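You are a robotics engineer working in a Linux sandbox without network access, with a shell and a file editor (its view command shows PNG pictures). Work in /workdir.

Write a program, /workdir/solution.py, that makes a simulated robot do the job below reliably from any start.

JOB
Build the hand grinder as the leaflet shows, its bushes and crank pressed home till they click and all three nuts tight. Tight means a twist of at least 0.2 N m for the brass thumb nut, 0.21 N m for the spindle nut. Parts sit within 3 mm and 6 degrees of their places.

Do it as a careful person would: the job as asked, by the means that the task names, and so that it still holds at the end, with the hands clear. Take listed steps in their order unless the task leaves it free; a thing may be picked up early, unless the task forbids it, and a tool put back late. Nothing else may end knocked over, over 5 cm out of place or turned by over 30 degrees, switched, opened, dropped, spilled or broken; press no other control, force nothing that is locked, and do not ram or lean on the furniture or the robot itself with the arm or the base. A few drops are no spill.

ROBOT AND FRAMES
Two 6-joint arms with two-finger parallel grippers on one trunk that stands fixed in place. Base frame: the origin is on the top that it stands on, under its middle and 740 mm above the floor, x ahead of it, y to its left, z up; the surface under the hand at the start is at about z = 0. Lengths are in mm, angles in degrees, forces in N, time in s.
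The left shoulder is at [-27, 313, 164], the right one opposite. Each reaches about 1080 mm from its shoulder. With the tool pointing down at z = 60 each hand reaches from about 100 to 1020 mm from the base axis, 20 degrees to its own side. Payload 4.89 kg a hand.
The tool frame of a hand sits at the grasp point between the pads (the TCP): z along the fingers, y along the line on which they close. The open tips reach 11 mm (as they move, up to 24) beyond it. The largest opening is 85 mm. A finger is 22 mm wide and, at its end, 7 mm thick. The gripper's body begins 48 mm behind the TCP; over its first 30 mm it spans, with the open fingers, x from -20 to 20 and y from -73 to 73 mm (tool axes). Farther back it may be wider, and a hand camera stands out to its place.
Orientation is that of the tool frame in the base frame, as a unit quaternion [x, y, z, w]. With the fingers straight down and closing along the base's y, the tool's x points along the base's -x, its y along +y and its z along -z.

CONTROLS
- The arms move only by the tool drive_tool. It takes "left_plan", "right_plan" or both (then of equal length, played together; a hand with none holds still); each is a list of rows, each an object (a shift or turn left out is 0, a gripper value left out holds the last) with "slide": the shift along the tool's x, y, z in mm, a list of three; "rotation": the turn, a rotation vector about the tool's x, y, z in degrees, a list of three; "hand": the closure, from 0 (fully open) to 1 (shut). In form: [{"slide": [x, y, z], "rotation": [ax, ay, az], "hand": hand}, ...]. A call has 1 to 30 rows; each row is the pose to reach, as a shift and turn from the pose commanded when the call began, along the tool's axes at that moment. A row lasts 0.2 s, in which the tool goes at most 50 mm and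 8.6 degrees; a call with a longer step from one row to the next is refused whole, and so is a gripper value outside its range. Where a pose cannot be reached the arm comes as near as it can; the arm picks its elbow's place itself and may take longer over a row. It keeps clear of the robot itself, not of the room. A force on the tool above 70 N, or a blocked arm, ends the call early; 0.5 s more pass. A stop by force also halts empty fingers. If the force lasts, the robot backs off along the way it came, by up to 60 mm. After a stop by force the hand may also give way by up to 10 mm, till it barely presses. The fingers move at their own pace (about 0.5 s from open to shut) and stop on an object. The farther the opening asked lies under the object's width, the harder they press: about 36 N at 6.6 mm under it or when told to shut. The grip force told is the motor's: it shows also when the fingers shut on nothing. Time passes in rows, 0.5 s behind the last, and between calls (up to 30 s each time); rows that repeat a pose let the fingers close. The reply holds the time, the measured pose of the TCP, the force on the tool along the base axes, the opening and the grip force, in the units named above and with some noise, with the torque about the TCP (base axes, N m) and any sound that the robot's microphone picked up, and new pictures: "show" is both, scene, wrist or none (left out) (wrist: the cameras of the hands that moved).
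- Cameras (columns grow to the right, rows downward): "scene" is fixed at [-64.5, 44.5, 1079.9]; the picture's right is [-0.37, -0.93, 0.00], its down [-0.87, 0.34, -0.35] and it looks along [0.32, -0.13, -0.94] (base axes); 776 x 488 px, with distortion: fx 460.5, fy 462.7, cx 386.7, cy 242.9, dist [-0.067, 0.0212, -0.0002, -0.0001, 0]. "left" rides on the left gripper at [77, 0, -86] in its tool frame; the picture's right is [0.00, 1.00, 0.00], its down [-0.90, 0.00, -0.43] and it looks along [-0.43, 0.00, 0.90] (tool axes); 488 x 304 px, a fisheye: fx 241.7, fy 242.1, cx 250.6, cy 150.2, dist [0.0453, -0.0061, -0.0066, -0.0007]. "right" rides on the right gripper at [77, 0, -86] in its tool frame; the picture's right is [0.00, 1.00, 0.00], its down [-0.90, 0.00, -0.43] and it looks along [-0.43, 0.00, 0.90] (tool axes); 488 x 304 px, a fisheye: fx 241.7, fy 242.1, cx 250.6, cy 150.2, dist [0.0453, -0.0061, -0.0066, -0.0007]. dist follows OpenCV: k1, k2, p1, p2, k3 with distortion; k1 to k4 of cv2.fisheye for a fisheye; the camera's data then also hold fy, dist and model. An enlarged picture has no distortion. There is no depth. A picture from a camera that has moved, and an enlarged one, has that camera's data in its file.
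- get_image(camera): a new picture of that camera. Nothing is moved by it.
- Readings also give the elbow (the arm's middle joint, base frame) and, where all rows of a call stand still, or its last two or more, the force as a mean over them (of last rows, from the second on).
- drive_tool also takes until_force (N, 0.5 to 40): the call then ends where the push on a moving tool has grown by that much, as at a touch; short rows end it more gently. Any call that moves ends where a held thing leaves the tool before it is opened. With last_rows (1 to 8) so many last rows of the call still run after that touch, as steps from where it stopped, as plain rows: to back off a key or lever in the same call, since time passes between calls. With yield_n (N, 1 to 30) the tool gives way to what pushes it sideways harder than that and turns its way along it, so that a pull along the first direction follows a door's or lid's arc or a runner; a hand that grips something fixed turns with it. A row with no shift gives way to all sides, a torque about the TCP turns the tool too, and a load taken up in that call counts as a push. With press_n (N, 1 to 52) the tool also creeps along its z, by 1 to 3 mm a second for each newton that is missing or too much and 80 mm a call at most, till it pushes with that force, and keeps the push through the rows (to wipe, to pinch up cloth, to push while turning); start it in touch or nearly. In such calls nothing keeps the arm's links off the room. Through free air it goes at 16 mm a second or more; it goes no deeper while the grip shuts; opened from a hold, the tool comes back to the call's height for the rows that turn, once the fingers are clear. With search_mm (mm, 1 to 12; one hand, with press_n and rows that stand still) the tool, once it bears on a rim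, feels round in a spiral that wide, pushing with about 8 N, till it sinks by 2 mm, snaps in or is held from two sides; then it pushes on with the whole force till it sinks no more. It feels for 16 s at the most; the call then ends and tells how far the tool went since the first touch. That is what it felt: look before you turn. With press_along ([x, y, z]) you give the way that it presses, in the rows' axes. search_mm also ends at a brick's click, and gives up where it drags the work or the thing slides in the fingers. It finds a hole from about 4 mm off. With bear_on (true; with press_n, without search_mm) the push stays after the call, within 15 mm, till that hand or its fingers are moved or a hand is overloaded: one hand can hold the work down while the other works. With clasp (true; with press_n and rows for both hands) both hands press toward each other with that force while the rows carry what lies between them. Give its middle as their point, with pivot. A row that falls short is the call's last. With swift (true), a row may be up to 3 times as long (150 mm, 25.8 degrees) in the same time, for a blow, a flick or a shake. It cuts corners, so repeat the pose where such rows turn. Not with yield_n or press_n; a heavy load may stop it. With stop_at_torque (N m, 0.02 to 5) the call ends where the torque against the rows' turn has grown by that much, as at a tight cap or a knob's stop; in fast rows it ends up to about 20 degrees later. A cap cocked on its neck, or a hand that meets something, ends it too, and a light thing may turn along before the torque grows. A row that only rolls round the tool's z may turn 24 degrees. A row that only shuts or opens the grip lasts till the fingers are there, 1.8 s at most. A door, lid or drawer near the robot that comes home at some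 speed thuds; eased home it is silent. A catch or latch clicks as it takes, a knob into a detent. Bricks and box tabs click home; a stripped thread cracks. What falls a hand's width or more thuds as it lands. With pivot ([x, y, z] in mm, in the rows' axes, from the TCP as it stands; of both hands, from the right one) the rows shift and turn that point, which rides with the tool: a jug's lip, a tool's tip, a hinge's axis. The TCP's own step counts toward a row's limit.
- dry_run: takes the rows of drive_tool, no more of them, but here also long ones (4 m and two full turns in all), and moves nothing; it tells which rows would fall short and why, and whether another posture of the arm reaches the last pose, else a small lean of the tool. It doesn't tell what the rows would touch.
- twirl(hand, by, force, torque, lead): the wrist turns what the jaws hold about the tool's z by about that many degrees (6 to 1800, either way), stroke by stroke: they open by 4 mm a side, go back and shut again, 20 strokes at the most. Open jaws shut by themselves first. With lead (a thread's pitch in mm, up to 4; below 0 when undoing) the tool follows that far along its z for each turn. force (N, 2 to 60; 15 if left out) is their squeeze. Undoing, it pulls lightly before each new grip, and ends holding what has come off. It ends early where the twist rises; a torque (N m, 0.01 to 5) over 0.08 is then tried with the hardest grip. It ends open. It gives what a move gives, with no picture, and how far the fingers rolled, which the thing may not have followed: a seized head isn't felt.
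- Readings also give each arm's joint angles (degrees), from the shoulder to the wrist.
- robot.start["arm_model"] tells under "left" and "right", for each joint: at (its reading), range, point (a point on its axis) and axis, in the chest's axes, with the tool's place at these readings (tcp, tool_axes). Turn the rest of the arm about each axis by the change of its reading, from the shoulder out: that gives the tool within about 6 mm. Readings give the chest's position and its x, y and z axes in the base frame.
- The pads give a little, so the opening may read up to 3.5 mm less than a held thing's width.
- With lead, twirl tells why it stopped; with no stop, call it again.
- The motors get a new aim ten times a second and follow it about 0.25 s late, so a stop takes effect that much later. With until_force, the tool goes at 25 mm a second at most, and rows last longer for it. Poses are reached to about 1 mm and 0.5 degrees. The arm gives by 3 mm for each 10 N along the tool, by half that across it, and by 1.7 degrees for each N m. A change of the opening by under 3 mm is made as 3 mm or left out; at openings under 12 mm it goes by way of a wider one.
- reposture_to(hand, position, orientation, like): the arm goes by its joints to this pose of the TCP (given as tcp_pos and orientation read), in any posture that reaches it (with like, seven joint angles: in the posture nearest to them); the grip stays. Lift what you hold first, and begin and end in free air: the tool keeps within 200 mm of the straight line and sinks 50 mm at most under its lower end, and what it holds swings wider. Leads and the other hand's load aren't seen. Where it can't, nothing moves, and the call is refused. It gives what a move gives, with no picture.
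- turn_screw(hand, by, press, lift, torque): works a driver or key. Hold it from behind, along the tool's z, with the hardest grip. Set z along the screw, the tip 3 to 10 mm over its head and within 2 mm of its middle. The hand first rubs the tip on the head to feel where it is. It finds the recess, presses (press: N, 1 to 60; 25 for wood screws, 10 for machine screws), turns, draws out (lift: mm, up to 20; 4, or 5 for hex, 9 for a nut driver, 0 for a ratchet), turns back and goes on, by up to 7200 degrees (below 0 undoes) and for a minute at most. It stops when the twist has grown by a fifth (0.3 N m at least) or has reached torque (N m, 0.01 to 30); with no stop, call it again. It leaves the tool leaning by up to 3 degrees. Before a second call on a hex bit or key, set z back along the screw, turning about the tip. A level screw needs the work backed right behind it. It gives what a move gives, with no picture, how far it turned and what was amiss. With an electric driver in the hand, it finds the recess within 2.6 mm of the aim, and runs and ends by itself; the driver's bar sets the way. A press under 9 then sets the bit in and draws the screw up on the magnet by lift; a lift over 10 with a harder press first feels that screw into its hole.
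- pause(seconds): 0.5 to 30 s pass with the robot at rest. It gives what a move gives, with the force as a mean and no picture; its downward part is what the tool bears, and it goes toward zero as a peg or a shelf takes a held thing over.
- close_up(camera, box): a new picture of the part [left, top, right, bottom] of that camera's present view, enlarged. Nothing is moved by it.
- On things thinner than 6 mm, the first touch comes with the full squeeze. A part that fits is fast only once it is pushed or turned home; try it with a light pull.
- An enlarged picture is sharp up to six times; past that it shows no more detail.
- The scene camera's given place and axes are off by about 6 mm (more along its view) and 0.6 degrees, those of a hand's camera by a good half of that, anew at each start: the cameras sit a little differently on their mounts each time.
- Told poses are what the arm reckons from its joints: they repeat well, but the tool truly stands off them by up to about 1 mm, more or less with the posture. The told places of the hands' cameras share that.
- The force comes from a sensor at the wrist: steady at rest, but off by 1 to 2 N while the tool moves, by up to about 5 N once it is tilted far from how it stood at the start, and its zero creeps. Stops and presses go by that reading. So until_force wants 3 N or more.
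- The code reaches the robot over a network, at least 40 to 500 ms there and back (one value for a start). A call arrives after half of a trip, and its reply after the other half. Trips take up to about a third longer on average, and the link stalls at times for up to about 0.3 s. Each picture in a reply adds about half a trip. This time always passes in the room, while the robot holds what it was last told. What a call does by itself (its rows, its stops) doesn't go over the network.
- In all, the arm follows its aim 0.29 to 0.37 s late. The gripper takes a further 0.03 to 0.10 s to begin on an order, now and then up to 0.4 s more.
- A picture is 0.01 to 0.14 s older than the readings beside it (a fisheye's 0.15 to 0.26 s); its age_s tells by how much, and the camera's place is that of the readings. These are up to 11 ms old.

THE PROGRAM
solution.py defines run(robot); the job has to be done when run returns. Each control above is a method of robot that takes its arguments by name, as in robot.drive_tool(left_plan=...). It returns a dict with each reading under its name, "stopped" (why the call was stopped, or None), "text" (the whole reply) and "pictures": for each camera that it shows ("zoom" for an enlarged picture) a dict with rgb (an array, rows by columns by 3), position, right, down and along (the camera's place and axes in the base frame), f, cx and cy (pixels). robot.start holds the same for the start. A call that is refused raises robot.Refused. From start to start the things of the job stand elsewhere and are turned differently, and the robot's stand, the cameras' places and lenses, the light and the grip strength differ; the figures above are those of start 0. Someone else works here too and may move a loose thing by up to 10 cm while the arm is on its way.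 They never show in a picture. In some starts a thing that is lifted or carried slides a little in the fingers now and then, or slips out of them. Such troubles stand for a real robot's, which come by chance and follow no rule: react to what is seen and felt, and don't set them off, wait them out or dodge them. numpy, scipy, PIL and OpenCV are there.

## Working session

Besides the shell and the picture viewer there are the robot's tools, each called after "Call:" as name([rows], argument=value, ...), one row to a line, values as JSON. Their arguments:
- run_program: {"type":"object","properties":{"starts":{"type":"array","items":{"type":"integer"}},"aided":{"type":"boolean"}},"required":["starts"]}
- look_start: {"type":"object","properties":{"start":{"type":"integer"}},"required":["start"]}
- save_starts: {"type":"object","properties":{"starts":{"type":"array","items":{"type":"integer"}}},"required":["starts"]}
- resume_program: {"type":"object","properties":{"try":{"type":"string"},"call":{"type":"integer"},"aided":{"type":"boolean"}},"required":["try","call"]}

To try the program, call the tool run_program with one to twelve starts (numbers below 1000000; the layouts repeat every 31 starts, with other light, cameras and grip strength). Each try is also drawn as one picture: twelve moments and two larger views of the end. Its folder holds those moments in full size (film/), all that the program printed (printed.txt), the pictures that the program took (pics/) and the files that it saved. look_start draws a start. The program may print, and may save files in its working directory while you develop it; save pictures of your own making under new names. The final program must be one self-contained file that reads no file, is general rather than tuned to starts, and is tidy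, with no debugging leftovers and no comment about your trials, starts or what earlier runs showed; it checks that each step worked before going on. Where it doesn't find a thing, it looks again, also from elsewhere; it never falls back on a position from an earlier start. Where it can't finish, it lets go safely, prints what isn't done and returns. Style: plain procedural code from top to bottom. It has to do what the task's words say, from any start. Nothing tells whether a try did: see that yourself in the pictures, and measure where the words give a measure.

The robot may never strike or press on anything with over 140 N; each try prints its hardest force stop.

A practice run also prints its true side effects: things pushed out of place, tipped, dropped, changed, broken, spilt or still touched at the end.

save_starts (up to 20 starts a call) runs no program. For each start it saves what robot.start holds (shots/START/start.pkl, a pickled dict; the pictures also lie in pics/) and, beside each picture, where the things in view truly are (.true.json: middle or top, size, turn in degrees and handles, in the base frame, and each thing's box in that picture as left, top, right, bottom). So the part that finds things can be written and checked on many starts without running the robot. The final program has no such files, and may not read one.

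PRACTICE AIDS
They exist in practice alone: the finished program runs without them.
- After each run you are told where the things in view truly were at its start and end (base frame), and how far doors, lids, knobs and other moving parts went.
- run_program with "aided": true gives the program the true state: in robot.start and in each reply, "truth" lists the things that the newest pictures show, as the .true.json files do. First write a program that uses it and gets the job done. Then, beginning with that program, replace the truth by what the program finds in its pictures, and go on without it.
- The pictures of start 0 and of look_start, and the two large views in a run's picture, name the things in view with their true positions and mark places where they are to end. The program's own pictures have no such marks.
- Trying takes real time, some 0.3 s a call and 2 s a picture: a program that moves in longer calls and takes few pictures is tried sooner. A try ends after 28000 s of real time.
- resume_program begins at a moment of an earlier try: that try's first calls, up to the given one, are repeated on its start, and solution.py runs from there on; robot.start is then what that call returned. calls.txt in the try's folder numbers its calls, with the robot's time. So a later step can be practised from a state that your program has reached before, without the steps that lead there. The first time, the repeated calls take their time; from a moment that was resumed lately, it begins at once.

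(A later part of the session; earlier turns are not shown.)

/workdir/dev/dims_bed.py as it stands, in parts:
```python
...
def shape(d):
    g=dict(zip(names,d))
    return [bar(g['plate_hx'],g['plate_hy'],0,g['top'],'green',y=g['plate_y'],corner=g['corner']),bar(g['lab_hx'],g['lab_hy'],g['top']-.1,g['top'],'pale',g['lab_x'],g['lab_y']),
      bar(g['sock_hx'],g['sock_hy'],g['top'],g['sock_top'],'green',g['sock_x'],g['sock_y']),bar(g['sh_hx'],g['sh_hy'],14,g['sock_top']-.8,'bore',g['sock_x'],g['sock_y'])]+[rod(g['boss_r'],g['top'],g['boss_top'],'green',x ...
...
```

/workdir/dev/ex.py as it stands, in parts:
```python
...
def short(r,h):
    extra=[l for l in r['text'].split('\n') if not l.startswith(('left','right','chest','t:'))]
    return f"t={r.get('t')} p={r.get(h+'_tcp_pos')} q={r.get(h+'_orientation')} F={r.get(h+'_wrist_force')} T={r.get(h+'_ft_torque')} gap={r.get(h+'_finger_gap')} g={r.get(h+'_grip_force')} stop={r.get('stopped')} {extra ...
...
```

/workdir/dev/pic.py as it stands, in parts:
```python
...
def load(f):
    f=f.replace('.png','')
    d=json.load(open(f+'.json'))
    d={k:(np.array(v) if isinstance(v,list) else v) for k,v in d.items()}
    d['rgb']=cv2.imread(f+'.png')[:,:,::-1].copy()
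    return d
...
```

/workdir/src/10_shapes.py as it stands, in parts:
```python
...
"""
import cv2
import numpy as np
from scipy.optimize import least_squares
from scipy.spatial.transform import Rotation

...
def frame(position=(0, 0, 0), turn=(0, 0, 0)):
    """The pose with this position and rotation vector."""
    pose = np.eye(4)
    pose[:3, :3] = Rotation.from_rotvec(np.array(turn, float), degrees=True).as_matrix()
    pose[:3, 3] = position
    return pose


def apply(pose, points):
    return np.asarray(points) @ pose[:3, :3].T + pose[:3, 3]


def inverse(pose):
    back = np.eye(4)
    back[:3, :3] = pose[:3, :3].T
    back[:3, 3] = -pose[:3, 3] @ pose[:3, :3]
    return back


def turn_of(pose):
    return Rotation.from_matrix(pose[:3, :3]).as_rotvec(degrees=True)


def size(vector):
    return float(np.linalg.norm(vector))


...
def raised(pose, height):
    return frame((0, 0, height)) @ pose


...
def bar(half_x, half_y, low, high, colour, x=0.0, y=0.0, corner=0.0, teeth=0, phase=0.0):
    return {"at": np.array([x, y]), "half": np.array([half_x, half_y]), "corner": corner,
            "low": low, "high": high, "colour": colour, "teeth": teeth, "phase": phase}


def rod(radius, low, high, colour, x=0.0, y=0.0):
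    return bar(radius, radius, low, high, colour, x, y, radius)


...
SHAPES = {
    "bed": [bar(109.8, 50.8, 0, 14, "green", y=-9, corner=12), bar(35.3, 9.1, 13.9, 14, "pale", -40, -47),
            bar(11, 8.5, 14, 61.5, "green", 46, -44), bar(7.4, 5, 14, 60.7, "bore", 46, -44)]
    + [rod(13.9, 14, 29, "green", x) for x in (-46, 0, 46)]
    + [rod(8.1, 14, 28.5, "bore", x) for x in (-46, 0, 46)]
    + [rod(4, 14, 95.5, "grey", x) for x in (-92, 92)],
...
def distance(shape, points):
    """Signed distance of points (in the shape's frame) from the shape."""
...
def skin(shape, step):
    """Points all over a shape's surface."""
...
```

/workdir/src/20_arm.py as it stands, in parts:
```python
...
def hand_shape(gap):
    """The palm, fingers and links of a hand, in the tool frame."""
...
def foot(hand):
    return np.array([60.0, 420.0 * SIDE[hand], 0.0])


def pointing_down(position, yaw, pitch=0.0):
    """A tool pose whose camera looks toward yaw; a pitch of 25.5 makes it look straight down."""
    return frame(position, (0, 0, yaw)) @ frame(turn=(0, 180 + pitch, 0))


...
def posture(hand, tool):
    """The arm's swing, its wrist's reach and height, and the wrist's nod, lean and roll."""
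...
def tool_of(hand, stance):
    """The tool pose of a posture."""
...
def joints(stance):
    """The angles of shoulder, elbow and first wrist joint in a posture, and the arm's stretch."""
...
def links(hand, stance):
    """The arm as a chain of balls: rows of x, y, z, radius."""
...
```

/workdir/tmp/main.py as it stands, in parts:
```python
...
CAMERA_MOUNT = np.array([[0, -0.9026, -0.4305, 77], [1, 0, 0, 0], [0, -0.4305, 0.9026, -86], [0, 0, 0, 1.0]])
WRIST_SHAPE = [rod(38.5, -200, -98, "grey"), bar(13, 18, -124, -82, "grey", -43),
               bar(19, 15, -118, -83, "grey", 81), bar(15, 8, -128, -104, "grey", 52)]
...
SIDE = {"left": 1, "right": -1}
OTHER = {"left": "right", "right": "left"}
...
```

```bash
cd /workdir; cat > tmp/probe.py <<'E'
import sys; sys.path.insert(0,'/workdir/dev')
from lib import *
import re
o=pickle.load(open('runs/009_start6/out.pkl','rb'))
for k,st,hand,t in o[::16]: print(k,t[:260])
def gapself(h,q,gap):
    T=tool_of(h,q); L=links(h,q)
    own=L[:23]   # base, shoulder, upper arm, elbow
    pts=apply(T,skin(hand_shape(gap)+WRIST_SHAPE,12))
    d1=(np.linalg.norm(pts[:,None]-own[None,:,:3],axis=2)-own[:,3]).min(0)
    W=L[33:]
    d2=(np.linalg.norm(W[:,None,:3]-own[None,:,:3],axis=2)-own[:,3]-W[:,3:]).min(0)
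    fore=L[23:33]
    d3=(np.linalg.norm(pts[:,None]-fore[None,:,:3],axis=2)-fore[:,3]).min()
    return round(d1.min()),d1.argmin(),round(d2.min()),d2.argmin(),round(d3)
for k,st,hand,t in o:
    if k>=160: break
    m=re.search(r'\(row (\d+): ([^;)]*)',t)
    if not m: print(k,'none',gapself('right',st[-1],85*(1-hand)),np.round(st[-1])); continue
    n=int(m.group(1))-1
    if n<4: continue
    print(k,m.group(2)[:40],np.round(st[n]),np.round(joints(st[n])),gapself('right',st[n],85*(1-hand)))
E
python3 tmp/probe.py | cut -c1-230 | head -130
```

```text
0 every row is in reach
16 right hand would fall short: row 26, 27, 28, 29, 30 (row 26: the arm would meet the robot's body; short by 8.0 mm and 0.0 degrees; no clear posture reaches the last pose from here; it does with the tool turned by [-14.0, 5.0, 0
32 right hand would fall short: row 3, 4, 5, 6, 7, 8, 9, 10, 11, 12, 13, 14, 15, 16, 17, 18, 19, 20, 21, 22, 23, 24, 25, 26, 27, 28, 29, 30 (row 3: joint 6 at its end (1 is at the shoulder); short by 10.0 mm and 26.0 degrees; no c
48 every row is in reach
64 right hand would fall short: row 28, 29, 30 (row 28: the arm would meet the robot's body; short by 11.0 mm and 0.0 degrees; no clear posture reaches the last pose from here; it does with the tool turned by [-14.0, -5.0, 1.0] de
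80 right hand would fall short: row 18, 19, 20, 21, 22, 23, 24, 25, 26, 27, 28, 29, 30 (row 18: the arm would meet the robot's body; short by 5.0 mm and 0.0 degrees; no clear posture reaches the last pose from here)
96 right hand would fall short: row 30 (row 30: the arm would meet the robot's body; short by 3.0 mm and 0.0 degrees; another posture of the arm reaches the last pose)
112 right hand would fall short: row 17, 18, 19, 20, 21, 22, 23, 24, 25, 26, 27, 28, 29, 30 (row 17: the arm would meet the robot's body; short by 12.0 mm and 0.0 degrees; no clear posture reaches the last pose from here)
128 right hand would fall short: row 28, 29, 30 (row 28: the arm would meet the robot's body; short by 7.0 mm and 0.0 degrees; no clear posture reaches the last pose from here; it does with the tool turned by [-11.0, 8.0, -6.0] de
144 right hand would fall short: row 24, 25, 26, 27, 28, 29, 30 (row 24: the arm would meet the robot's body; short by 8.0 mm and 0.0 degrees; no clear posture reaches the last pose from here; it does with the tool turned by [-14.
161 right hand would fall short: row 4, 5, 6, 7, 8, 9, 10, 11, 12, 13, 14, 15, 16, 17, 18, 19, 20, 21, 22, 23, 24, 25, 26, 27, 28, 29, 30 (row 4: the arm would meet the other arm; short by 67.0 mm and 4.0 degrees; no clear posture
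181 right hand would fall short: row 22, 23, 24, 25, 26, 27, 28, 29, 30 (row 22: the arm would meet the robot's body; short by 11.0 mm and 0.0 degrees; no clear posture reaches the last pose from here; it does with the tool turned
197 right hand would fall short: row 20, 21, 22, 23, 24, 25, 26, 27, 28, 29, 30 (row 20: the arm would meet the robot's body; short by 9.0 mm and 0.0 degrees; no clear posture reaches the last pose from here)
217 right hand would fall short: row 24, 25, 26, 27, 28, 29, 30 (row 24: the arm would meet the robot's body; short by 9.0 mm and 0.0 degrees; no clear posture reaches the last pose from here; it does with the tool turned by [-23.
239 right hand would fall short: row 5, 6, 7, 8, 9, 10, 11, 12, 13, 14, 15, 16, 17, 18, 19, 26, 27, 28, 29, 30 (row 5: the arm would meet the robot's body; short by 154.0 mm and 0.0 degrees; no clear posture reaches the last pose 
258 every row is in reach
0 none (115, np.int64(7), 241, np.int64(14), 92) [ -22.  108.  572.   -0.   -0. -160.]
1 none (27, np.int64(7), 131, np.int64(8), 92) [ -5. 108. 431.   0.   0.  14.]
2 the arm would meet the robot's body [ -11.  108.  395.   -0.    0. -154.] [-64. 147.  84. 231.] (14, np.int64(7), 100, np.int64(8), 91)
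3 the arm would meet the robot's body [-49. 144. 426.   0.   0. -66.] [-55. 142.  88. 265.] (46, np.int64(8), 141, np.int64(12), 91)
4 the arm would meet the robot's body [-58. 132. 375.  -0.   0.  49.] [-58. 150.  92. 213.] (8, np.int64(7), 98, np.int64(8), 91)
5 the arm would meet the robot's body [-37. 144. 381.   0.   0.  61.] [-55. 149.  94. 221.] (15, np.int64(7), 105, np.int64(12), 91)
6 the arm would meet the robot's body [-19. 120. 464.  -0.  -0.  73.] [-59. 137.  78. 301.] (43, np.int64(8), 166, np.int64(8), 92)
8 the arm would meet the robot's body [-26. 144. 336.  -0.   0. -53.] [-53. 155. 103. 177.] (16, np.int64(9), 66, np.int64(11), 92)
9 none (116, np.int64(7), 245, np.int64(14), 91) [  -7.  108.  579.   -0.    0. -137.]
10 the arm would meet the robot's body [ -13.  132.  326.   -0.    0. -146.] [-56. 157. 101. 165.] (20, np.int64(9), 55, np.int64(11), 92)
11 the arm would meet the robot's body [-51. 192. 276.  -0.   0. -89.] [-28. 160. 132. 145.] (66, np.int64(8), 36, np.int64(11), 92)
12 the arm would meet the robot's body [-36. 132. 379.  -0.  -0.  27.] [-58. 149.  92. 217.] (9, np.int64(9), 102, np.int64(8), 91)
13 the arm would meet the robot's body [-20. 180. 285.  -0.   0. -45.] [-34. 160. 126. 145.] (44, np.int64(6), 36, np.int64(11), 91)
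14 the arm would meet the robot's body [-22. 132. 354.   0.  -0. 150.] [-57. 153.  96. 193.] (25, np.int64(8), 81, np.int64(11), 91)
16 the arm would meet the robot's body [-15. 156. 340.   0.   0.  94.] [-49. 154. 105. 184.] (20, np.int64(8), 73, np.int64(11), 92)
17 the arm would meet the robot's body [ -16.  132.  395.    0.    0. -127.] [-58. 147.  89. 233.] (11, np.int64(7), 114, np.int64(8), 92)
18 none (158, np.int64(11), 272, np.int64(16), 91) [ -4. 108. 635.   0.  -0. 120.]
19 the arm would meet the robot's body [ -3. 132. 411.  -0.   0. 129.] [-58. 145.  87. 249.] (32, np.int64(9), 127, np.int64(8), 92)
20 the arm would meet the robot's body [-31. 132. 314.  -0.   0. 140.] [-55. 159. 104. 153.] (13, np.int64(9), 43, np.int64(11), 91)
21 none (86, np.int64(7), 223, np.int64(14), 91) [ -28.  108.  542.   -0.    0. -152.]
22 none (19, np.int64(7), 104, np.int64(8), 92) [ -23.  108.  400.   -0.    0. -160.]
23 the arm would meet the robot's body [-29. 192. 279.   0.  -0. 113.] [-28. 160. 131. 147.] (67, np.int64(9), 38, np.int64(11), 92)
24 the arm would meet the robot's body [-39. 156. 364.  -0.   0.  21.] [-51. 151. 100. 208.] (13, np.int64(9), 94, np.int64(12), 92)
25 the arm would meet the robot's body [ -45.  144.  317.    0.   -0. -124.] [-51. 158. 107. 160.] (14, np.int64(7), 50, np.int64(11), 92)
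26 the arm would meet the robot's body [-25. 168. 317.   0.   0.  20.] [-43. 157. 113. 168.] (12, np.int64(9), 57, np.int64(11), 92)
28 the arm would meet the robot's body [ -27.  144.  338.    0.    0. -117.] [-53. 155. 102. 180.] (12, np.int64(7), 68, np.int64(11), 91)
29 the arm would meet the robot's body [ -5. 108. 412.  -0.   0. -28.] [-63. 145.  82. 248.] (16, np.int64(9), 115, np.int64(8), 91)
30 the arm would meet the robot's body [-59. 132. 370.  -0.  -0.  50.] [-58. 151.  93. 208.] (17, np.int64(7), 95, np.int64(12), 92)
31 the arm would meet the robot's body [-18. 192. 277.   0.  -0. 120.] [-28. 160. 132. 146.] (69, np.int64(9), 37, np.int64(11), 91)
33 the arm would meet the robot's body [-41. 144. 459.  -0.   0. 126.] [-54. 137.  83. 298.] (47, np.int64(9), 168, np.int64(13), 92)
34 the arm would meet the robot's body [ -39.  132.  421.    0.   -0. -105.] [-58. 143.  86. 259.] (32, np.int64(8), 135, np.int64(8), 92)
35 the arm would meet the robot's body [-11. 120. 398.   0.   0. 140.] [-61. 147.  86. 235.] (21, np.int64(9), 109, np.int64(8), 92)
36 none (74, np.int64(8), 219, np.int64(14), 92) [ -8. 108. 535.  -0.  -0.  56.]
37 the arm would meet the robot's body [-50. 144. 368.  -0.   0.  20.] [-54. 151.  96. 209.] (6, np.int64(9), 95, np.int64(12), 92)
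38 the arm would meet the robot's body [ -48.  144.  439.    0.    0. -136.] [-55. 140.  86. 278.] (59, np.int64(7), 152, np.int64(12), 91)
40 the arm would meet the robot's body [ -41.  156.  368.   -0.    0. -101.] [-51. 150.  99. 212.] (20, np.int64(8), 97, np.int64(12), 91)
41 the arm would meet the robot's body [-24. 276. 261.  56. -38.  -0.] [-13. 140.  71. 284.] (23, np.int64(3), 146, np.int64(7), 54)
42 the arm would meet the robot's body [-49. 180. 298.  -7.  -0.  75.] [-33. 160. 134. 146.] (69, np.int64(8), 36, np.int64(11), 92)
43 the arm would meet the robot's body [-36. 288. 327.  46.  -2. 136.] [-19. 134.  69. 321.] (23, np.int64(8), 171, np.int64(8), 90)
44 the arm would meet the robot's body [  -5.  120.  373.  -36.   -0. -142.] [-53. 159. 142. 155.] (109, np.int64(7), 45, np.int64(11), 92)
45 the arm would meet the robot's body [-22. 156. 353.   5. -30.  57.] [-51. 151.  96. 205.] (20, np.int64(3), 92, np.int64(12), 68)
46 the arm would meet the robot's body [-17. 192. 283.   1.   0.  96.] [-30. 159. 129. 151.] (62, np.int64(8), 42, np.int64(11), 92)
47 none (45, np.int64(9), 65, np.int64(11), 113) [-25. 108. 387. -28.  28.  -4.]
48 none (14, np.int64(13), 145, np.int64(12), 75) [-49. 108. 466.  56.   0.  -6.]
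49 the arm would meet the robot's body [ -24.  156.  350.   22.   37. -143.] [-50. 147.  75. 232.] (1, np.int64(9), 96, np.int64(9), 120)
50 the arm would meet the robot's body [-37. 108. 345. -14.   0.  93.] [-63. 158. 109. 156.] (18, np.int64(8), 47, np.int64(11), 92)
51 none (65, np.int64(13), 154, np.int64(12), 38) [-35. 108. 454.  47. -37.  69.]
52 the arm would meet the robot's body [-12. 168. 323. -15.   0. -91.] [-39. 159. 135. 151.] (72, np.int64(8), 42, np.int64(11), 92)
53 the arm would meet the robot's body [-35. 228. 221.  10. -35. -31.] [ -7. 160. 143. 149.] (62, np.int64(2), 39, np.int64(11), 29)
54 none (14, np.int64(13), 178, np.int64(13), 91) [-15. 108. 508.  44.  -0.  67.]
55 the arm would meet the robot's body [ -1. 264. 372.  43.  -7. 158.] [-26. 132.  63. 335.] (17, np.int64(7), 175, np.int64(11), 87)
56 the arm would meet the robot's body [-30. 216. 379.  33.   0.  -8.] [-37. 137.  68. 300.] (6, np.int64(9), 145, np.int64(8), 91)
57 the arm would meet the robot's body [-18. 216. 271. -18.  24.  23.] [ -9. 160. 169. 143.] (105, np.int64(9), 34, np.int64(11), 110)
58 the arm would meet the robot's body [-37. 204. 279. -42.  -0. -24.] [  3. 161. 205. 138.] (145, np.int64(11), 29, np.int64(11), 91)
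59 the arm would meet the robot's body [-25. 192. 320. -37.  39.  61.] [-18. 160. 178. 148.] (150, np.int64(9), 38, np.int64(11), 121)
60 the arm would meet the robot's body [ -6. 132. 473.  14.  -0.  70.] [-55. 132.  63. 335.] (19, np.int64(8), 175, np.int64(11), 92)
61 the arm would meet the robot's body [-10. 144. 297.   9.  28. 164.] [-50. 159. 100. 155.] (14, np.int64(9), 45, np.int64(11), 113)
62 the arm would meet the robot's body [-50. 144. 368.  -7.   0. -20.] [-54. 152. 106. 197.] (16, np.int64(7), 85, np.int64(11), 92)
63 none (86, np.int64(12), 214, np.int64(13), 73) [ -52.  108.  546.   30.  -20. -102.]
64 the arm would meet the robot's body [ -26.  132.  388.    3.    0. -137.] [-58. 147.  86. 232.] (5, np.int64(7), 107, np.int64(8), 91)
65 the arm would meet the robot's body [-40. 216. 283. -31.  16. -45.] [ -5. 160. 186. 147.] (152, np.int64(11), 37, np.int64(11), 103)
66 the arm would meet the robot's body [  -3.  204.  300.  -28.    0. -157.] [-15. 160. 173. 146.] (146, np.int64(8), 36, np.int64(11), 92)
67 the arm would meet the robot's body [ -7. 264. 316.  37.   5. -92.] [-23. 140.  81. 280.] (35, np.int64(9), 149, np.int64(8), 95)
68 the arm would meet the robot's body [-59. 228. 345.  28.   0.  48.] [-33. 142.  81. 268.] (12, np.int64(7), 135, np.int64(8), 91)
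69 none (214, np.int64(9), 246, np.int64(14), 97) [-56. 108. 618. -23.   7. -35.]
70 the arm would meet the robot's body [ -5. 228. 251. -33.   0.  65.] [ 10. 160. 203. 148.] (155, np.int64(11), 38, np.int64(11), 91)
71 the arm would meet the robot's body [-41. 204. 238.  29.  36. -52.] [-24. 157. 104. 169.] (14, np.int64(9), 58, np.int64(11), 119)
72 the arm would meet the robot's body [-11. 192. 287.  14.  -0. -80.] [-34. 156. 107. 175.] (19, np.int64(8), 65, np.int64(11), 91)
74 the arm would meet the robot's body [-33. 132. 378.  -7.  -0.  82.] [-58. 151. 100. 205.] (30, np.int64(8), 92, np.int64(12), 91)
75 the arm would meet the robot's body [-16. 144. 363. -41. -13.   7.] [-40. 159. 160. 150.] (94, np.int64(7), 41, np.int64(11), 82)
76 the arm would meet the robot's body [ -58.  120.  386.  -29.    0. -111.] [-57. 155. 127. 177.] (78, np.int64(8), 66, np.int64(11), 92)
77 the arm would meet the robot's body [-11. 132. 384.  -7.  -3. 107.] [-58. 150. 100. 210.] (22, np.int64(8), 96, np.int64(12), 90)
78 none (37, np.int64(13), 201, np.int64(13), 91) [-10. 108. 536.  33.   0. 136.]
79 the arm would meet the robot's body [-49. 228. 257.  32. -37. -24.] [-22. 151.  97. 205.] (39, np.int64(2), 92, np.int64(12), 28)
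80 the arm would meet the robot's body [ -48.  252.  227.   53.   -0. -163.] [-12. 146.  81. 239.] (14, np.int64(6), 104, np.int64(8), 92)
81 none (80, np.int64(9), 122, np.int64(12), 114) [  -1.  108.  441.  -21.   30. -108.]
82 the arm would meet the robot's body [ -2. 204. 409.  29.   0.  25.] [-40. 135.  66. 316.] (5, np.int64(8), 158, np.int64(8), 91)
83 the arm would meet the robot's body [-10. 192. 249.  36.  35.  43.] [-29. 155.  90. 181.] (0, np.int64(9), 67, np.int64(9), 118)
84 none (91, np.int64(8), 133, np.int64(12), 92) [ -28.  108.  461.  -25.    0. -109.]
85 the arm would meet the robot's body [ -28.  204.  337.   24.   23. -129.] [-38. 146.  84. 242.] (4, np.int64(9), 118, np.int64(9), 109)
86 the arm would meet the robot's body [-35. 180. 384.  18.   0.  28.] [-46. 143.  79. 264.] (25, np.int64(7), 128, np.int64(8), 91)
87 none (69, np.int64(6), 207, np.int64(13), 77) [-29. 108. 514.   1. -19. -89.]
88 the arm would meet the robot's body [-18. 180. 331. -28.   0.  56.] [-29. 159. 158. 150.] (129, np.int64(9), 41, np.int64(11), 92)
89 the arm would meet the robot's body [-10. 168. 294.   4.  -2. -80.] [-41. 159. 115. 152.] (24, np.int64(8), 42, np.int64(11), 90)
90 the arm would meet the robot's body [-17. 216. 418.  43.   0. -43.] [-36. 129.  50. 352.] (3, np.int64(11), 168, np.int64(11), 87)
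91 the arm would meet the robot's body [ -26.  276.  322.   53.  -10. -111.] [-19. 134.  62. 321.] (-3, np.int64(7), 158, np.int64(8), 85)
92 the arm would meet the robot's body [ -6. 180. 335. -45.  -0.  45.] [-20. 160. 184. 148.] (154, np.int64(11), 39, np.int64(11), 91)
93 none (134, np.int64(6), 165, np.int64(13), 66) [-24. 108. 506. -29. -34.   2.]
94 the arm would meet the robot's body [ -47.  216.  217.  -42.    0. -102.] [ 28. 161. 231. 142.] (135, np.int64(12), 33, np.int64(11), 87)
95 the arm would meet the robot's body [-14. 264. 256.  40.  -9. -68.] [-15. 145.  90. 244.] (35, np.int64(7), 124, np.int64(12), 80)
96 the arm would meet the robot's body [-38. 108. 499.  13.   0. -48.] [-58. 128.  57. 359.] (34, np.int64(11), 187, np.int64(11), 91)
97 the arm would meet the robot's body [-19. 168. 362.  11. -10.  41.] [-48. 148.  88. 229.] (15, np.int64(9), 108, np.int64(8), 85)
98 the arm would meet the robot's body [-40. 132. 364. -17.   0.  37.] [-55. 156. 117. 175.] (41, np.int64(9), 64, np.int64(11), 92)
99 none (135, np.int64(9), 215, np.int64(12), 124) [-37. 108. 512.  12.  44. -24.]
100 the arm would meet the robot's body [-55. 264. 194.  46.   0. -79.] [ -4. 149.  99. 220.] (25, np.int64(8), 104, np.int64(12), 91)
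101 the arm would meet the robot's body [-31. 156. 348. -30.  42. 131.] [-40. 159. 149. 151.] (125, np.int64(9), 41, np.int64(11), 123)
102 the arm would meet the robot's body [-24. 156. 359.   7.   0.  50.] [-51. 150.  92. 214.] (20, np.int64(7), 99, np.int64(8), 92)
103 the arm would meet the robot's body [ -4. 192. 277.  -2.  25.   0.] [-27. 160. 135. 144.] (37, np.int64(9), 34, np.int64(11), 110)
104 the arm would meet the robot's body [ -42.  168.  337.   13.   -0. -160.] [-47. 151.  91. 208.] (22, np.int64(8), 90, np.int64(8), 92)
105 the arm would meet the robot's body [-14. 180. 429.  18. -16.  72.] [-46. 136.  72. 307.] (18, np.int64(6), 164, np.int64(8), 81)
106 the arm would meet the robot's body [ -0. 252. 249.  35.   0. -79.] [-16. 149.  97. 222.] (35, np.int64(8), 106, np.int64(12), 91)
107 the arm would meet the robot's body [ -48.  144.  403.   -2.    1. -101.] [-55. 146.  94. 239.] (41, np.int64(8), 120, np.int64(12), 92)
108 none (121, np.int64(7), 197, np.int64(13), 91) [ -8. 108. 529. -15.   0.  31.]
109 the arm would meet the robot's body [-51. 132. 396. -19.  21.  23.] [-56. 152. 115. 203.] (63, np.int64(9), 90, np.int64(12), 107)
110 the arm would meet the robot's body [-33. 132. 380.  -5.  -0. -89.] [-58. 151.  98. 209.] (28, np.int64(8), 95, np.int64(12), 92)
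111 the arm would meet the robot's body [-44. 204. 399.  45. -21.  57.] [-37. 132.  50. 333.] (-4, np.int64(6), 152, np.int64(11), 79)
112 the arm would meet the robot's body [ -22.  264.  207.   48.   -0. -116.] [ -7. 148.  92. 230.] (14, np.int64(7), 112, np.int64(12), 91)
113 the arm would meet the robot's body [-55. 216. 236.   9. -30. 101.] [-14. 160. 137. 146.] (57, np.int64(1), 37, np.int64(11), 68)
114 the arm would meet the robot's body [-38. 144. 350.   2.  -0. -48.] [-54. 153.  97. 195.] (11, np.int64(6), 83, np.int64(11), 91)
115 the arm would meet the robot's body [-43. 300. 280.  52.  -7. -38.] [-12. 136.  73. 308.] (26, np.int64(7), 163, np.int64(8), 84)
116 the arm would meet the robot's body [-20. 192. 377.  23.  -0.  27.] [-43. 142.  76. 271.] (6, np.int64(7), 129, np.int64(8), 91)
117 the arm would meet the robot's body [ -12.  156.  342.   15.  -33. -137.] [-50. 150.  85. 212.] (11, np.int64(3), 91, np.int64(7), 62)
118 the arm would meet the robot's body [ -4. 108. 399.   2.   0. -13.] [-64. 146.  81. 239.] (17, np.int64(9), 103, np.int64(8), 92)
119 the arm would meet the robot's body [-31. 228. 277.  28. -16. 129.] [-25. 150.  97. 212.] (33, np.int64(7), 98, np.int64(12), 81)
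```

```bash
cd /workdir; cat > src/40_move.py <<'E'

# ------------------------------------------------------------------ keeping clear
# A thing is a dict with a name, a shape and a pose. A load is a thing and its pose in the tool frame.

ARMS = {}
THINGS = []
MAST = {"name": "mast", "pose": np.eye(4),
        "shape": [rod(48, 0, 60, "grey", -5), bar(105, 32, 60, 130, "grey", -48), bar(80, 40, 130, 900, "grey", -80)]}
AMPLE = 30.0


class Trouble(Exception):
    """A step can't be done."""


@lru_cache(maxsize=None)
def hand_skin(gap):
    return np.vstack([skin(hand_shape(gap)[2:], 5), skin(hand_shape(gap)[:2] + WRIST_SHAPE, 11)])


@lru_cache(maxsize=None)
def part_skin(name):
    return skin(SHAPES[name], 5)


def bulk(thing):
    """The middle and the radius of a ball round a thing."""
    if "ball" not in thing:
        low = np.min([np.r_[p["at"] - p["half"], p["low"]] for p in thing["shape"]], axis=0)
        high = np.max([np.r_[p["at"] + p["half"], p["high"]] for p in thing["shape"]], axis=0)
        thing["ball"] = (low + high) / 2, size(high - low) / 2
    return apply(thing["pose"], thing["ball"][0]), thing["ball"][1]


def room_at(points, radii, things):
    """The least distance between balls and things, up to AMPLE."""
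    least, radii = AMPLE, np.broadcast_to(radii, len(points))
    low, high = points.min(0) - radii.max() - AMPLE, points.max(0) + radii.max() + AMPLE
    for thing in things:
        middle, radius = bulk(thing)
        if size(np.clip(middle, low, high) - middle) < radius:
            near = ((points - middle) ** 2).sum(1) < (radius + radii + least) ** 2
            if near.any():
                local = apply(inverse(thing["pose"]), points[near])
                least = min(least, (distance(thing["shape"], local) - radii[near]).min())
    return least


def standing(*but):
    """The things that no hand holds, without these."""
    left_out = list(but) + [arm["load"][0] for arm in ARMS.values() if arm["load"]]
    return [thing for thing in THINGS if not any(thing is other for other in left_out)]


def hand_points(tool, gap, load=None):
    points = hand_skin(round(gap))
    return apply(tool, np.vstack([points, apply(load[1], part_skin(load[0]["name"]))]) if load else points)


def arm_room(hand, tool):
    """How far the arm is from its limits, itself, the other arm and the things; below 0 it can't go there."""
    stance = posture(hand, tool)
    lift, bend, tip, stretch = joints(stance)
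    least = min(stance[1] - 110, 2 * (808 - stretch), 3 * min(160 - abs(stance[0]), 90 + lift, 105 - lift, 157.5 - bend,
                                                              tip + 60, 265 - tip, 168 - abs(stance[5]), 65 - abs(stance[4])))
    if least < 0:
        return least
    balls = links(hand, stance)
    points = apply(tool, hand_skin(60)[::12])
    other = ARMS[OTHER[hand]]["tool"]
    others = np.vstack([links(OTHER[hand], posture(OTHER[hand], other)),
                        np.c_[apply(other, [(0, 0, -10), (0, 0, -90), (60, 0, -100), (0, 0, -150)]), [60, 75, 45, 45]]])
    mine = np.vstack([balls, np.c_[points, np.zeros(len(points))]])
    return min(least, (cdist(points, balls[:23, :3]) - balls[:23, 3]).min() - 12,
               (cdist(mine[:, :3], others[:, :3]) - others[:, 3] - mine[:, 3:]).min() - 25,
               room_at(mine[4:, :3], mine[4:, 3], [MAST]) - 3, (balls[10:, 2] - balls[10:, 3]).min() - 15,
               room_at(balls[4:, :3], balls[4:, 3], standing()) - 3)


# ------------------------------------------------------------------ moving


def take_readings(reply):
    for hand, arm in ARMS.items():
        if hand + "_tcp_pos" in reply:
            turn = Rotation.from_quat(reply[hand + "_orientation"]).as_rotvec(degrees=True)
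            arm.update(tool=frame(reply[hand + "_tcp_pos"], turn), gap=reply[hand + "_finger_gap"],
                       force=np.array(reply[hand + "_wrist_force"]), torque=np.array(reply[hand + "_ft_torque"]),
                       squeeze=reply[hand + "_grip_force"])
    return reply


def rows_to(hand, poses):
    steps = [inverse(ARMS[hand]["tool"]) @ pose for pose in poses]
    return [{"slide": step[:3, 3].tolist(), "rotation": turn_of(step).tolist()} for step in steps]


def drive(robot, hand, rows, **options):
    return take_readings(robot.drive_tool(**{hand + "_plan": rows}, **options))


def apart(a, b):
    """The distance and the angle between two poses."""
    cosine = (np.trace(a[:3, :3].T @ b[:3, :3]) - 1) / 2
    return size(b[:3, 3] - a[:3, 3]), float(np.degrees(np.arccos(np.clip(cosine, -1, 1))))


def line(start, goal, step=40.0):
    """Poses on the straight way to a goal."""
    far, angle = apart(start, goal)
    count = max(1, int(np.ceil(max(far / step, angle / 7.5))))
    move = inverse(start) @ goal
    return [start @ frame(move[:3, 3] * k / count, turn_of(move) * k / count) for k in range(1, count + 1)]


def sweep(hand, start, goal):
    """Poses on the way that changes the arm's posture evenly."""
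    first, last = posture(hand, start), posture(hand, goal)
    shares = np.linspace(0, 1, 13)
    poses = [tool_of(hand, first + (last - first) * share) for share in shares]
    rows = np.cumsum([0] + [max(np.divide(apart(a, b), (42, 7.5))) + 1e-6 for a, b in zip(poses, poses[1:])])
    shares = np.interp(np.linspace(0, rows[-1], int(rows[-1]) + 2)[1:], rows, shares)
    return [tool_of(hand, first + (last - first) * share) for share in shares]


def route(hand, start, goal, gap, load=None):
    """The lowest clear way that rises, sweeps and sinks to the goal, or None."""
    things = standing(*(load or ())[:1])
    lows = [hand_points(tool, gap, load)[:, 2].min() for tool in (start, goal)]
    ends = [min(room_at(hand_points(tool, gap, load), 0, things), 12) - 1.5 for tool in (start, goal)]
    limits = [min(arm_room(hand, tool), 0) - 1 for tool in (start, goal)]
    for height in (45, 85, 125, 160, 220, 300, 380):
        up, over = raised(start, max(height - lows[0], 0)), raised(goal, max(height - lows[1], 0))
        for detour in (0, 120):
            stance = (posture(hand, up) + posture(hand, over)) / 2 + (0, detour, 0, 0, 0, 0)
            middle = tool_of(hand, stance)
            legs = [(line(start, up), ends[0], limits[0]),
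                    (sweep(hand, up, middle) + sweep(hand, middle, over), min(ends) if height > 300 else 10, min(limits)),
                    (line(over, goal), ends[1], limits[1])]
            if all(room_at(hand_points(tool, gap, load), 0, things) >= margin and arm_room(hand, tool) >= limit
                   and hand_points(tool, gap, load)[:, 2].min() > min(*lows, 25) - 1
                   for poses, margin, limit in (legs[1], legs[0], legs[2]) for tool in poses):
                poses = [tool for leg in legs for tool in leg[0]]
                return [b for a, b in zip([start] + poses, poses) if sum(apart(a, b)) > 0.01] or [goal]
    return None


def reachable(robot, hand, poses):
    """Asks the robot whether the arm can follow these poses."""
    poses = poses[::-1][::1 + len(poses) // 30][::-1]
    try:
        return "fall short" not in robot.dry_run(**{hand + "_plan": rows_to(hand, poses)})["text"]
    except robot.Refused:
        return True


def follow(robot, hand, poses, **options):
    """Moves through the poses and comes to rest; gives the reason if the robot stopped short."""
    while poses:
        rows = rows_to(hand, poses[:20])
        poses = poses[20:]
        stopped = drive(robot, hand, rows + rows[-1:] * (not poses), **options)["stopped"]
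        if stopped:
            return stopped
    return None


def settle(robot, hand, goal, within=0.25):
    """Takes out what is left between the tool and its goal."""
    for _ in range(3):
        far, angle = apart(ARMS[hand]["tool"], goal)
        if far < within and angle < within or follow(robot, hand, line(ARMS[hand]["tool"], goal, 25)):
            break


def travel(robot, hand, goal):
    """Goes to the goal by a clear way; tells whether the tool got there."""
    arm = ARMS[hand]
    poses = route(hand, arm["tool"], goal, arm["gap"], arm["load"])
    if poses is None or not reachable(robot, hand, poses) or follow(robot, hand, poses):
        return False
    if apart(arm["tool"], goal)[0] < 15:
        settle(robot, hand, goal, 1.0)
    return max(apart(arm["tool"], goal)) < 3


def set_gap(robot, hand, gap):
    return drive(robot, hand, [{"hand": float(np.clip(1 - gap / 85.4, 0, 1))}] * 2)


def park(robot, hand):
    """Draws an arm up and in, out of the other's way."""
    if ARMS[hand]["parked"]:
        return
    for swing in (15, 0, 30, -15, -30):
        if travel(robot, hand, tool_of(hand, np.array([SIDE[hand] * swing, 260, 590, 0, 0, 0]))):
            ARMS[hand]["parked"] = True
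            return


def call_up(robot, hand):
    """Makes this hand the working one."""
    park(robot, OTHER[hand])
    ARMS[hand]["parked"] = False


# ------------------------------------------------------------------ looking


def look(robot, hand, spot=None, radius=0.0):
    """An enlarged picture of a ball round a spot, or of all before the fingers."""
    arm = ARMS[hand]
    lens, pose = arm["lens"], arm["tool"] @ arm["mount"]
    middle, half = np.array([lens["cx"], 152.0]), 152.0
    if spot is not None:
        ray = apply(inverse(pose), spot)
        off_axis = np.arctan2(size(ray[:2]), ray[2])
        middle = (lens["cx"], lens["cy"]) + lens["f"] * off_axis * ray[:2] / max(size(ray[:2]), 1e-6)
        half = np.clip(lens["f"] * np.arctan2(radius, size(ray)), 41, 152)
    middle = np.clip(middle, half, np.array(lens["rgb"].shape[1::-1]) - half)
    box = [int(round(edge)) for edge in (*(middle - half), *(middle + half))]
    picture = robot.close_up(camera=hand, box=box)["pictures"]["zoom"]
    return {"rgb": picture["rgb"], "smooth": cv2.GaussianBlur(picture["rgb"].astype(np.float32), (0, 0), 0.8),
            "pose": pose, "f": picture["f"], "centre": np.array([picture["cx"], picture["cy"]]), "faint": 0.035,
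            "hand": hand, "tool": arm["tool"], "blockers": [(hand_shape(arm["gap"]), arm["tool"])]}


def viewpoint(spot, far, yaw, slant, above=0.0):
    """The tool pose whose camera sees a spot from so far, slanted from the vertical, so many degrees above its axis."""
    tool = pointing_down((0, 0, 0), yaw, 25.5 + above - slant)
    camera = tool @ CAMERA_MOUNT
    ray = camera[:3, :3] @ (0, -np.sin(np.radians(above)), np.cos(np.radians(above)))
    return frame(np.asarray(spot) - far * ray - camera[:3, 3]) @ tool


def effort(hand, tool):
    """About how many rows it takes the arm to get to a pose."""
    change = posture(hand, tool) - posture(hand, ARMS[hand]["tool"])
    return size(change / (5, 45, 45, 8, 8, 8))


def go_to_one(robot, hand, tools):
    """Goes to the first of these poses that has room and can be reached."""
    arm = ARMS[hand]
    clear = (tool for tool in tools if arm_room(hand, tool) > 8 and hand_points(tool, arm["gap"])[:, 2].min() > 15
             and room_at(hand_points(tool, arm["gap"], arm["load"]), 0, standing()) > 12)
    return any(travel(robot, hand, tool) for tool in islice(clear, 6))


def wake(robot):
    """Starts afresh from what the robot tells at the start."""
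    THINGS.clear()
    for hand in SIDE:
        ARMS[hand] = {"mount": CAMERA_MOUNT, "lens": robot.start["pictures"][hand], "load": None, "parked": False}
    take_readings(robot.start)
E
python3 - <<'E'
import re
p='/workdir/src/10_shapes.py'; s=open(p).read()
s=s.replace('''import cv2
import numpy as np
from scipy.optimize import least_squares
''','''from functools import lru_cache
from itertools import islice

import cv2
import numpy as np
from scipy.optimize import least_squares
from scipy.spatial.distance import cdist
''')
open(p,'w').write(s)
E
cat > tmp/probe2.py <<'E'
import sys; sys.path.insert(0,'/workdir/dev')
from lib import *
import re
o=pickle.load(open('runs/009_start6/out.pkl','rb'))
ARMS['left']={'tool':pointing_down((400,600,400),0),'load':None}; ARMS['right']={'tool':pointing_down((400,-600,400),0),'load':None}
print(len(hand_skin(60)))
res=[];res2=[]
for k,st,hand,t in o:
    m=re.search(r'\(row (\d+): ([^;)]*)',t)
    if not m or 'body' not in m.group(2): continue
    n=int(m.group(1))-1
    if n<5: continue
    T=tool_of('right',st[n]); a=arm_room('right',T)
    (res if k<160 else res2).append(round(a))
    if k>=160: print(k,np.round(T[:3,3]),np.round(T[:3,0],2),round(a),round(room_at(hand_points(T,85*(1-hand)),0,[MAST])))
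print(sorted(res));print(sorted(res2))
t=time.time()
for i in range(100): arm_room('right',pointing_down((400,-200,100),0))
print(time.time()-t)
s=pickle.load(open('shots/3/start.pkl','rb')); print(s.keys()); print({k:(v if k!='rgb' else v.shape) for k,v in s['pictures']['left'].items()})
E
python3 tmp/probe2.py
```

```text
3678
164 [ 72. -25. 134.] [-0.93  0.38 -0.  ] -27 -24
165 [ 58.  16. 184.] [-0.01  1.   -0.  ] -16 -18
170 [76. -5. 94.] [-0.27  0.96 -0.  ] -26 -16
174 [ 18.   9. 138.] [-0.69 -0.72 -0.  ] -38 -21
175 [ 36. -58. 103.] [-1.    0.02 -0.  ] -20 -8
178 [ 62. -78.  28.] [-0.55 -0.84 -0.  ] -8 -7
181 [81. 22. 90.] [-0.99 -0.11 -0.  ] -21 -19
182 [ 54. -27. 130.] [-1.   -0.03 -0.  ] -29 -26
183 [ 67. -12. 134.] [-0.98 -0.17 -0.  ] -18 -26
184 [ 37. -76.  84.] [-0.87 -0.5  -0.  ] -15 -16
187 [ 48. -20.  61.] [ 0.98 -0.21 -0.  ] -16 -25
189 [ 24. -14. 196.] [-0.81 -0.58 -0.  ] -25 -22
190 [ 58. -36.  25.] [-0.99  0.11 -0.  ] -23 -21
192 [ 18.  -8. 330.] [-0.17  0.99 -0.  ] -43 -40
193 [59.  9. 80.] [-0.55 -0.83 -0.  ] -18 -10
197 [90. 43. 35.] [ 0.12 -0.99 -0.  ] -18 -18
199 [ 54. -26.  31.] [ 0.97 -0.22 -0.  ] -22 -20
203 [ 59.  12. 121.] [-0.24 -0.97 -0.  ] -26 -22
206 [ 27. -24. 124.] [-0.16  0.99 -0.  ] -30 -27
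208 [98. 21. 28.] [-0.92 -0.38 -0.  ] -22 -19
210 [ -4. -28. 335.] [-1.    0.02 -0.  ] -49 -31
217 [68.  5. 96.] [-0.99 -0.12  0.12] -19 -22
219 [ 16. -12. 235.] [ 0.28 -0.96 -0.06] -32 -31
222 [ 16. -74. 136.] [-1.   -0.07 -0.  ] -11 -9
223 [ 23. -28. 128.] [-0.85  0.38  0.35] -29 -33
230 [94. 34. 43.] [-0.62  0.69  0.37] -13 -8
231 [ 36.  -4. 151.] [-0.51  0.79  0.33] -13 -11
232 [ 43.  -7. 144.] [-0.37  0.89  0.27] -15 -15
241 [ 54.  42. 111.] [ 0.13 -0.99 -0.11] -18 -20
245 [ -5. -92.  42.] [ 0.49 -0.85  0.19] -38 -22
247 [ -16. -115.  123.] [-0.68  0.61 -0.4 ] -41 -25
248 [75. 12. 71.] [-0.69 -0.54 -0.48] -39 -22
249 [ 23. -55. 227.] [-0.7  -0.58 -0.42] -31 -35
250 [ 68.  35. 130.] [-0.23  0.97  0.02] -16 -10
[-62, -61, -59, -58, -57, -54, -54, -54, -52, -52, -51, -38, -35, -33, -30, -27, -24, -24, -23, -20, -17, -16, -15, -13, -11, -11, -10, -10, -10, -10, -9, -9, -9, -9, -9, -9, -8, -8, -8, -8, -8, -8, -7, -7, -7, -7, -7, -7, -7, -7, -7, -7, -6, -6, -6, -6, -6, -5, -5, -5, -5, -5, -5, -5, -5, -4, -4, -3, -3, -3, -3, -2, -2, -2, -2, -1, -1, -1, 1, 1, 2, 2, 2, 2, 2, 3, 3, 3, 4, 5, 5, 6, 6, 6, 6, 7, 7, 9, 9, 9, 9, 9, 9, 10, 10, 10, 12, 13, 13, 13, 13, 14, 14, 14, 15, 16, 16, 18, 19, 19, 20, 21, 23, 24]
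[-49, -43, -41, -39, -38, -38, -32, -31, -30, -29, -29, -27, -26, -26, -25, -23, -22, -22, -21, -20, -19, -18, -18, -18, -18, -16, -16, -16, -15, -15, -13, -13, -11, -8]
0.07001733779907227
dict_keys(['stopped', 'text', 't', 'left_tcp_pos', 'left_orientation', 'left_wrist_force', 'left_ft_torque', 'left_finger_gap', 'left_grip_force', 'left_joint angles', 'left_elbow', 'right_tcp_pos', 'right_orientation', 'right_wrist_force', 'right_ft_torque', 'right_finger_gap', 'right_grip_force', 'right_joint angles', 'right_elbow', 'chest position', 'chest axes', 'pictures', 'arm_model'])
{'position': array([483.5,  30.3, 420.9]), 'right': array([-0.002,  1.   , -0.001]), 'down': array([0.901, 0.002, 0.433]), 'along': array([ 0.433, -0.   , -0.901]), 'f': 241.7, 'cx': 250.6, 'cy': 150.2, 'fy': 242.1, 'dist': array([ 0.045, -0.006, -0.007, -0.001]), 'model': 'fisheye', 'age_s': 0.222, 'rgb': (304, 488, 3)}
```

```bash
cd /workdir; python3 - <<'E'
p='/workdir/src/40_move.py'; s=open(p).read()
s=s.replace('''[rod(48, 0, 60, "grey", -5), bar(105, 32, 60, 130, "grey", -48), bar(80, 40, 130, 900, "grey", -80)]''','''[rod(46, 0, 60, "grey", -5), bar(100, 28, 60, 120, "grey", -50), bar(70, 34, 120, 900, "grey", -85)]''')
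s=s.replace("room_at(mine[4:, :3], mine[4:, 3], [MAST]) - 3,","room_at(mine[4:, :3], mine[4:, 3], [MAST]),")
open(p,'w').write(s)
E
python3 - <<'E'
import sys; sys.path.insert(0,'/workdir/dev')
from lib import *
for k in range(20):
    s=pickle.load(open(f'/workdir/shots/{k}/start.pkl','rb'))
    out=[]
    for h in SIDE:
        T=frame(s[h+'_tcp_pos'],Rotation.from_quat(s[h+'_orientation']).as_rotvec(degrees=True)); q=posture(h,T)
        out.append(f"{np.round(T[:3,3])} sw {q[0]:.0f} err {np.abs(np.array(joints(q)[:2])-np.array(s[h+'_joint angles'])[[1,3]]).max():.1f}")
    print(k,out,s['pictures']['left']['f'],s['pictures']['right']['f'],s['pictures']['left']['rgb'].shape)
E
cat > solution.py <<'E'
import sys; sys.path.insert(0,'/workdir/dev')
from lib import *
def run(robot):
    wake(robot)
    truth={}; views=[]
    real=robot.close_up
    class R:
        Refused=robot.Refused
        def __getattr__(s,k): return getattr(robot,k)
        def close_up(s,**kw):
            r=real(**kw)
            for t in r.get('truth',[]): truth[(t['name'],tuple(t['centre']))]=t
            return r
    rb=R()
    for t in robot.start['truth']: truth[(t['name'],tuple(t['centre']))]=t
    by=[t for t in truth.values() if t['name']=='grinder bed'][0]['centre'][1]
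    t0=time.time()
    for hand in SIDE:
        sw=posture(hand,ARMS[hand]['tool'])[0]
        tools=[viewpoint(foot(hand)+(110,-SIDE[hand]*80,0),480,yaw,sl) for yaw in range(0,360,15) for sl in (-40,-30,-20,-10,0,10,20,30,40)]
        tools=[t for t in tools if abs(posture(hand,t)[0]-sw)<8]
        tools.sort(key=lambda t:effort(hand,t))
        ok=go_to_one(rb,hand,tools); print(hand,'near',ok,len(tools),np.round(posture(hand,ARMS[hand]['tool'])))
        views.append(look(rb,hand))
    for hand in SIDE:
        spots=[(x,by+dy,0) for i,dy in enumerate((-600,-300,0,300,600)[::SIDE[hand]]) for x in (170,440)[::1 if i%2 else -1] if (by+dy>0)==(hand=='left')]
        call_up(rb,hand)
        for spot in spots:
            c=[(effort(hand,t)+abs(sl),t) for yaw in range(0,360,20) for sl in (-30,-15,0,15,30) for t in [viewpoint(spot,460,yaw,sl,4)]]
            c.sort(key=lambda a:a[0])
            ok=go_to_one(rb,hand,[t for _,t in c]); print(hand,spot,ok,np.round(posture(hand,ARMS[hand]['tool'])),round(time.time()-t0))
            if ok: views.append(look(rb,hand))
    for v in views: v.pop('smooth')
    pickle.dump({'views':views,'truth':list(truth.values())},open('survey.pkl','wb'))
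E
```

```text
0 ['[388. -20. 332.] sw -39 err 0.0', '[ 466. -496.  309.] sw -29 err 0.1'] 241.7 241.7 (304, 488, 3)
1 ['[385. -52. 318.] sw -42 err 0.1', '[ 406. -615.  254.] sw -49 err 0.1'] 241.7 241.7 (304, 488, 3)
2 ['[560.  -8. 340.] sw -29 err 0.1', '[ 208. -918.  305.] sw -88 err 0.1'] 241.7 241.7 (304, 488, 3)
3 ['[560.  32. 336.] sw -26 err 0.1', '[ 520. -353.  252.] sw -8 err 0.0'] 241.7 241.7 (304, 488, 3)
4 ['[ 552. -102.  243.] sw -36 err 0.0', '[ 312. -785.  306.] sw -73 err 0.1'] 241.7 241.7 (304, 488, 3)
5 ['[361. 502. 307.] sw 41 err 0.0', '[ 654. -282.  271.] sw 0 err 0.0'] 241.7 241.7 (304, 488, 3)
6 ['[514. 226. 325.] sw -7 err 0.0', '[ 574. -286.  317.] sw 0 err 0.0'] 241.7 241.7 (304, 488, 3)
7 ['[593. 429. 365.] sw 15 err 0.1', '[560. -39. 281.] sw 25 err 0.1'] 241.7 241.7 (304, 488, 3)
8 ['[561.  10. 254.] sw -27 err 0.1', '[ 406. -454.  248.] sw -28 err 0.1'] 241.7 241.7 (304, 488, 3)
9 ['[562.   6. 333.] sw -28 err 0.1', '[ 503. -489.  303.] sw -26 err 0.1'] 241.7 241.7 (304, 488, 3)
10 ['[384. -58. 378.] sw -42 err 0.0', '[ 472. -517.  340.] sw -32 err 0.1'] 241.7 241.7 (304, 488, 3)
11 ['[593. 243. 277.] sw -5 err 0.1', '[ 529. -185.  325.] sw 12 err 0.0'] 241.7 241.7 (304, 488, 3)
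12 ['[556.  71. 345.] sw -22 err 0.1', '[ 663. -449.  310.] sw -15 err 0.1'] 241.7 241.7 (304, 488, 3)
13 ['[385. -52. 331.] sw -42 err 0.1', '[ 211. -326.  324.] sw -17 err 0.0'] 241.7 241.7 (304, 488, 3)
14 ['[553.  93. 326.] sw -20 err 0.0', '[ 531. -493.  312.] sw -25 err 0.0'] 241.7 241.7 (304, 488, 3)
15 ['[495. 384. 374.] sw 13 err 0.1', '[554. -86. 320.] sw 21 err 0.1'] 241.7 241.7 (304, 488, 3)
16 ['[639. 101. 263.] sw -17 err 0.0', '[ 561. -482.  335.] sw -22 err 0.0'] 241.7 241.7 (304, 488, 3)
17 ['[561.  -8. 335.] sw -29 err 0.1', '[ 422. -370.  377.] sw -14 err 0.1'] 241.7 241.7 (304, 488, 3)
18 ['[560.  26. 318.] sw -26 err 0.0', '[ 589. -465.  318.] sw -20 err 0.0'] 241.7 241.7 (304, 488, 3)
19 ['[473. -35. 248.] sw -35 err 0.1', '[ 416. -441.  254.] sw -25 err 0.1'] 241.7 241.7 (304, 488, 3)
```

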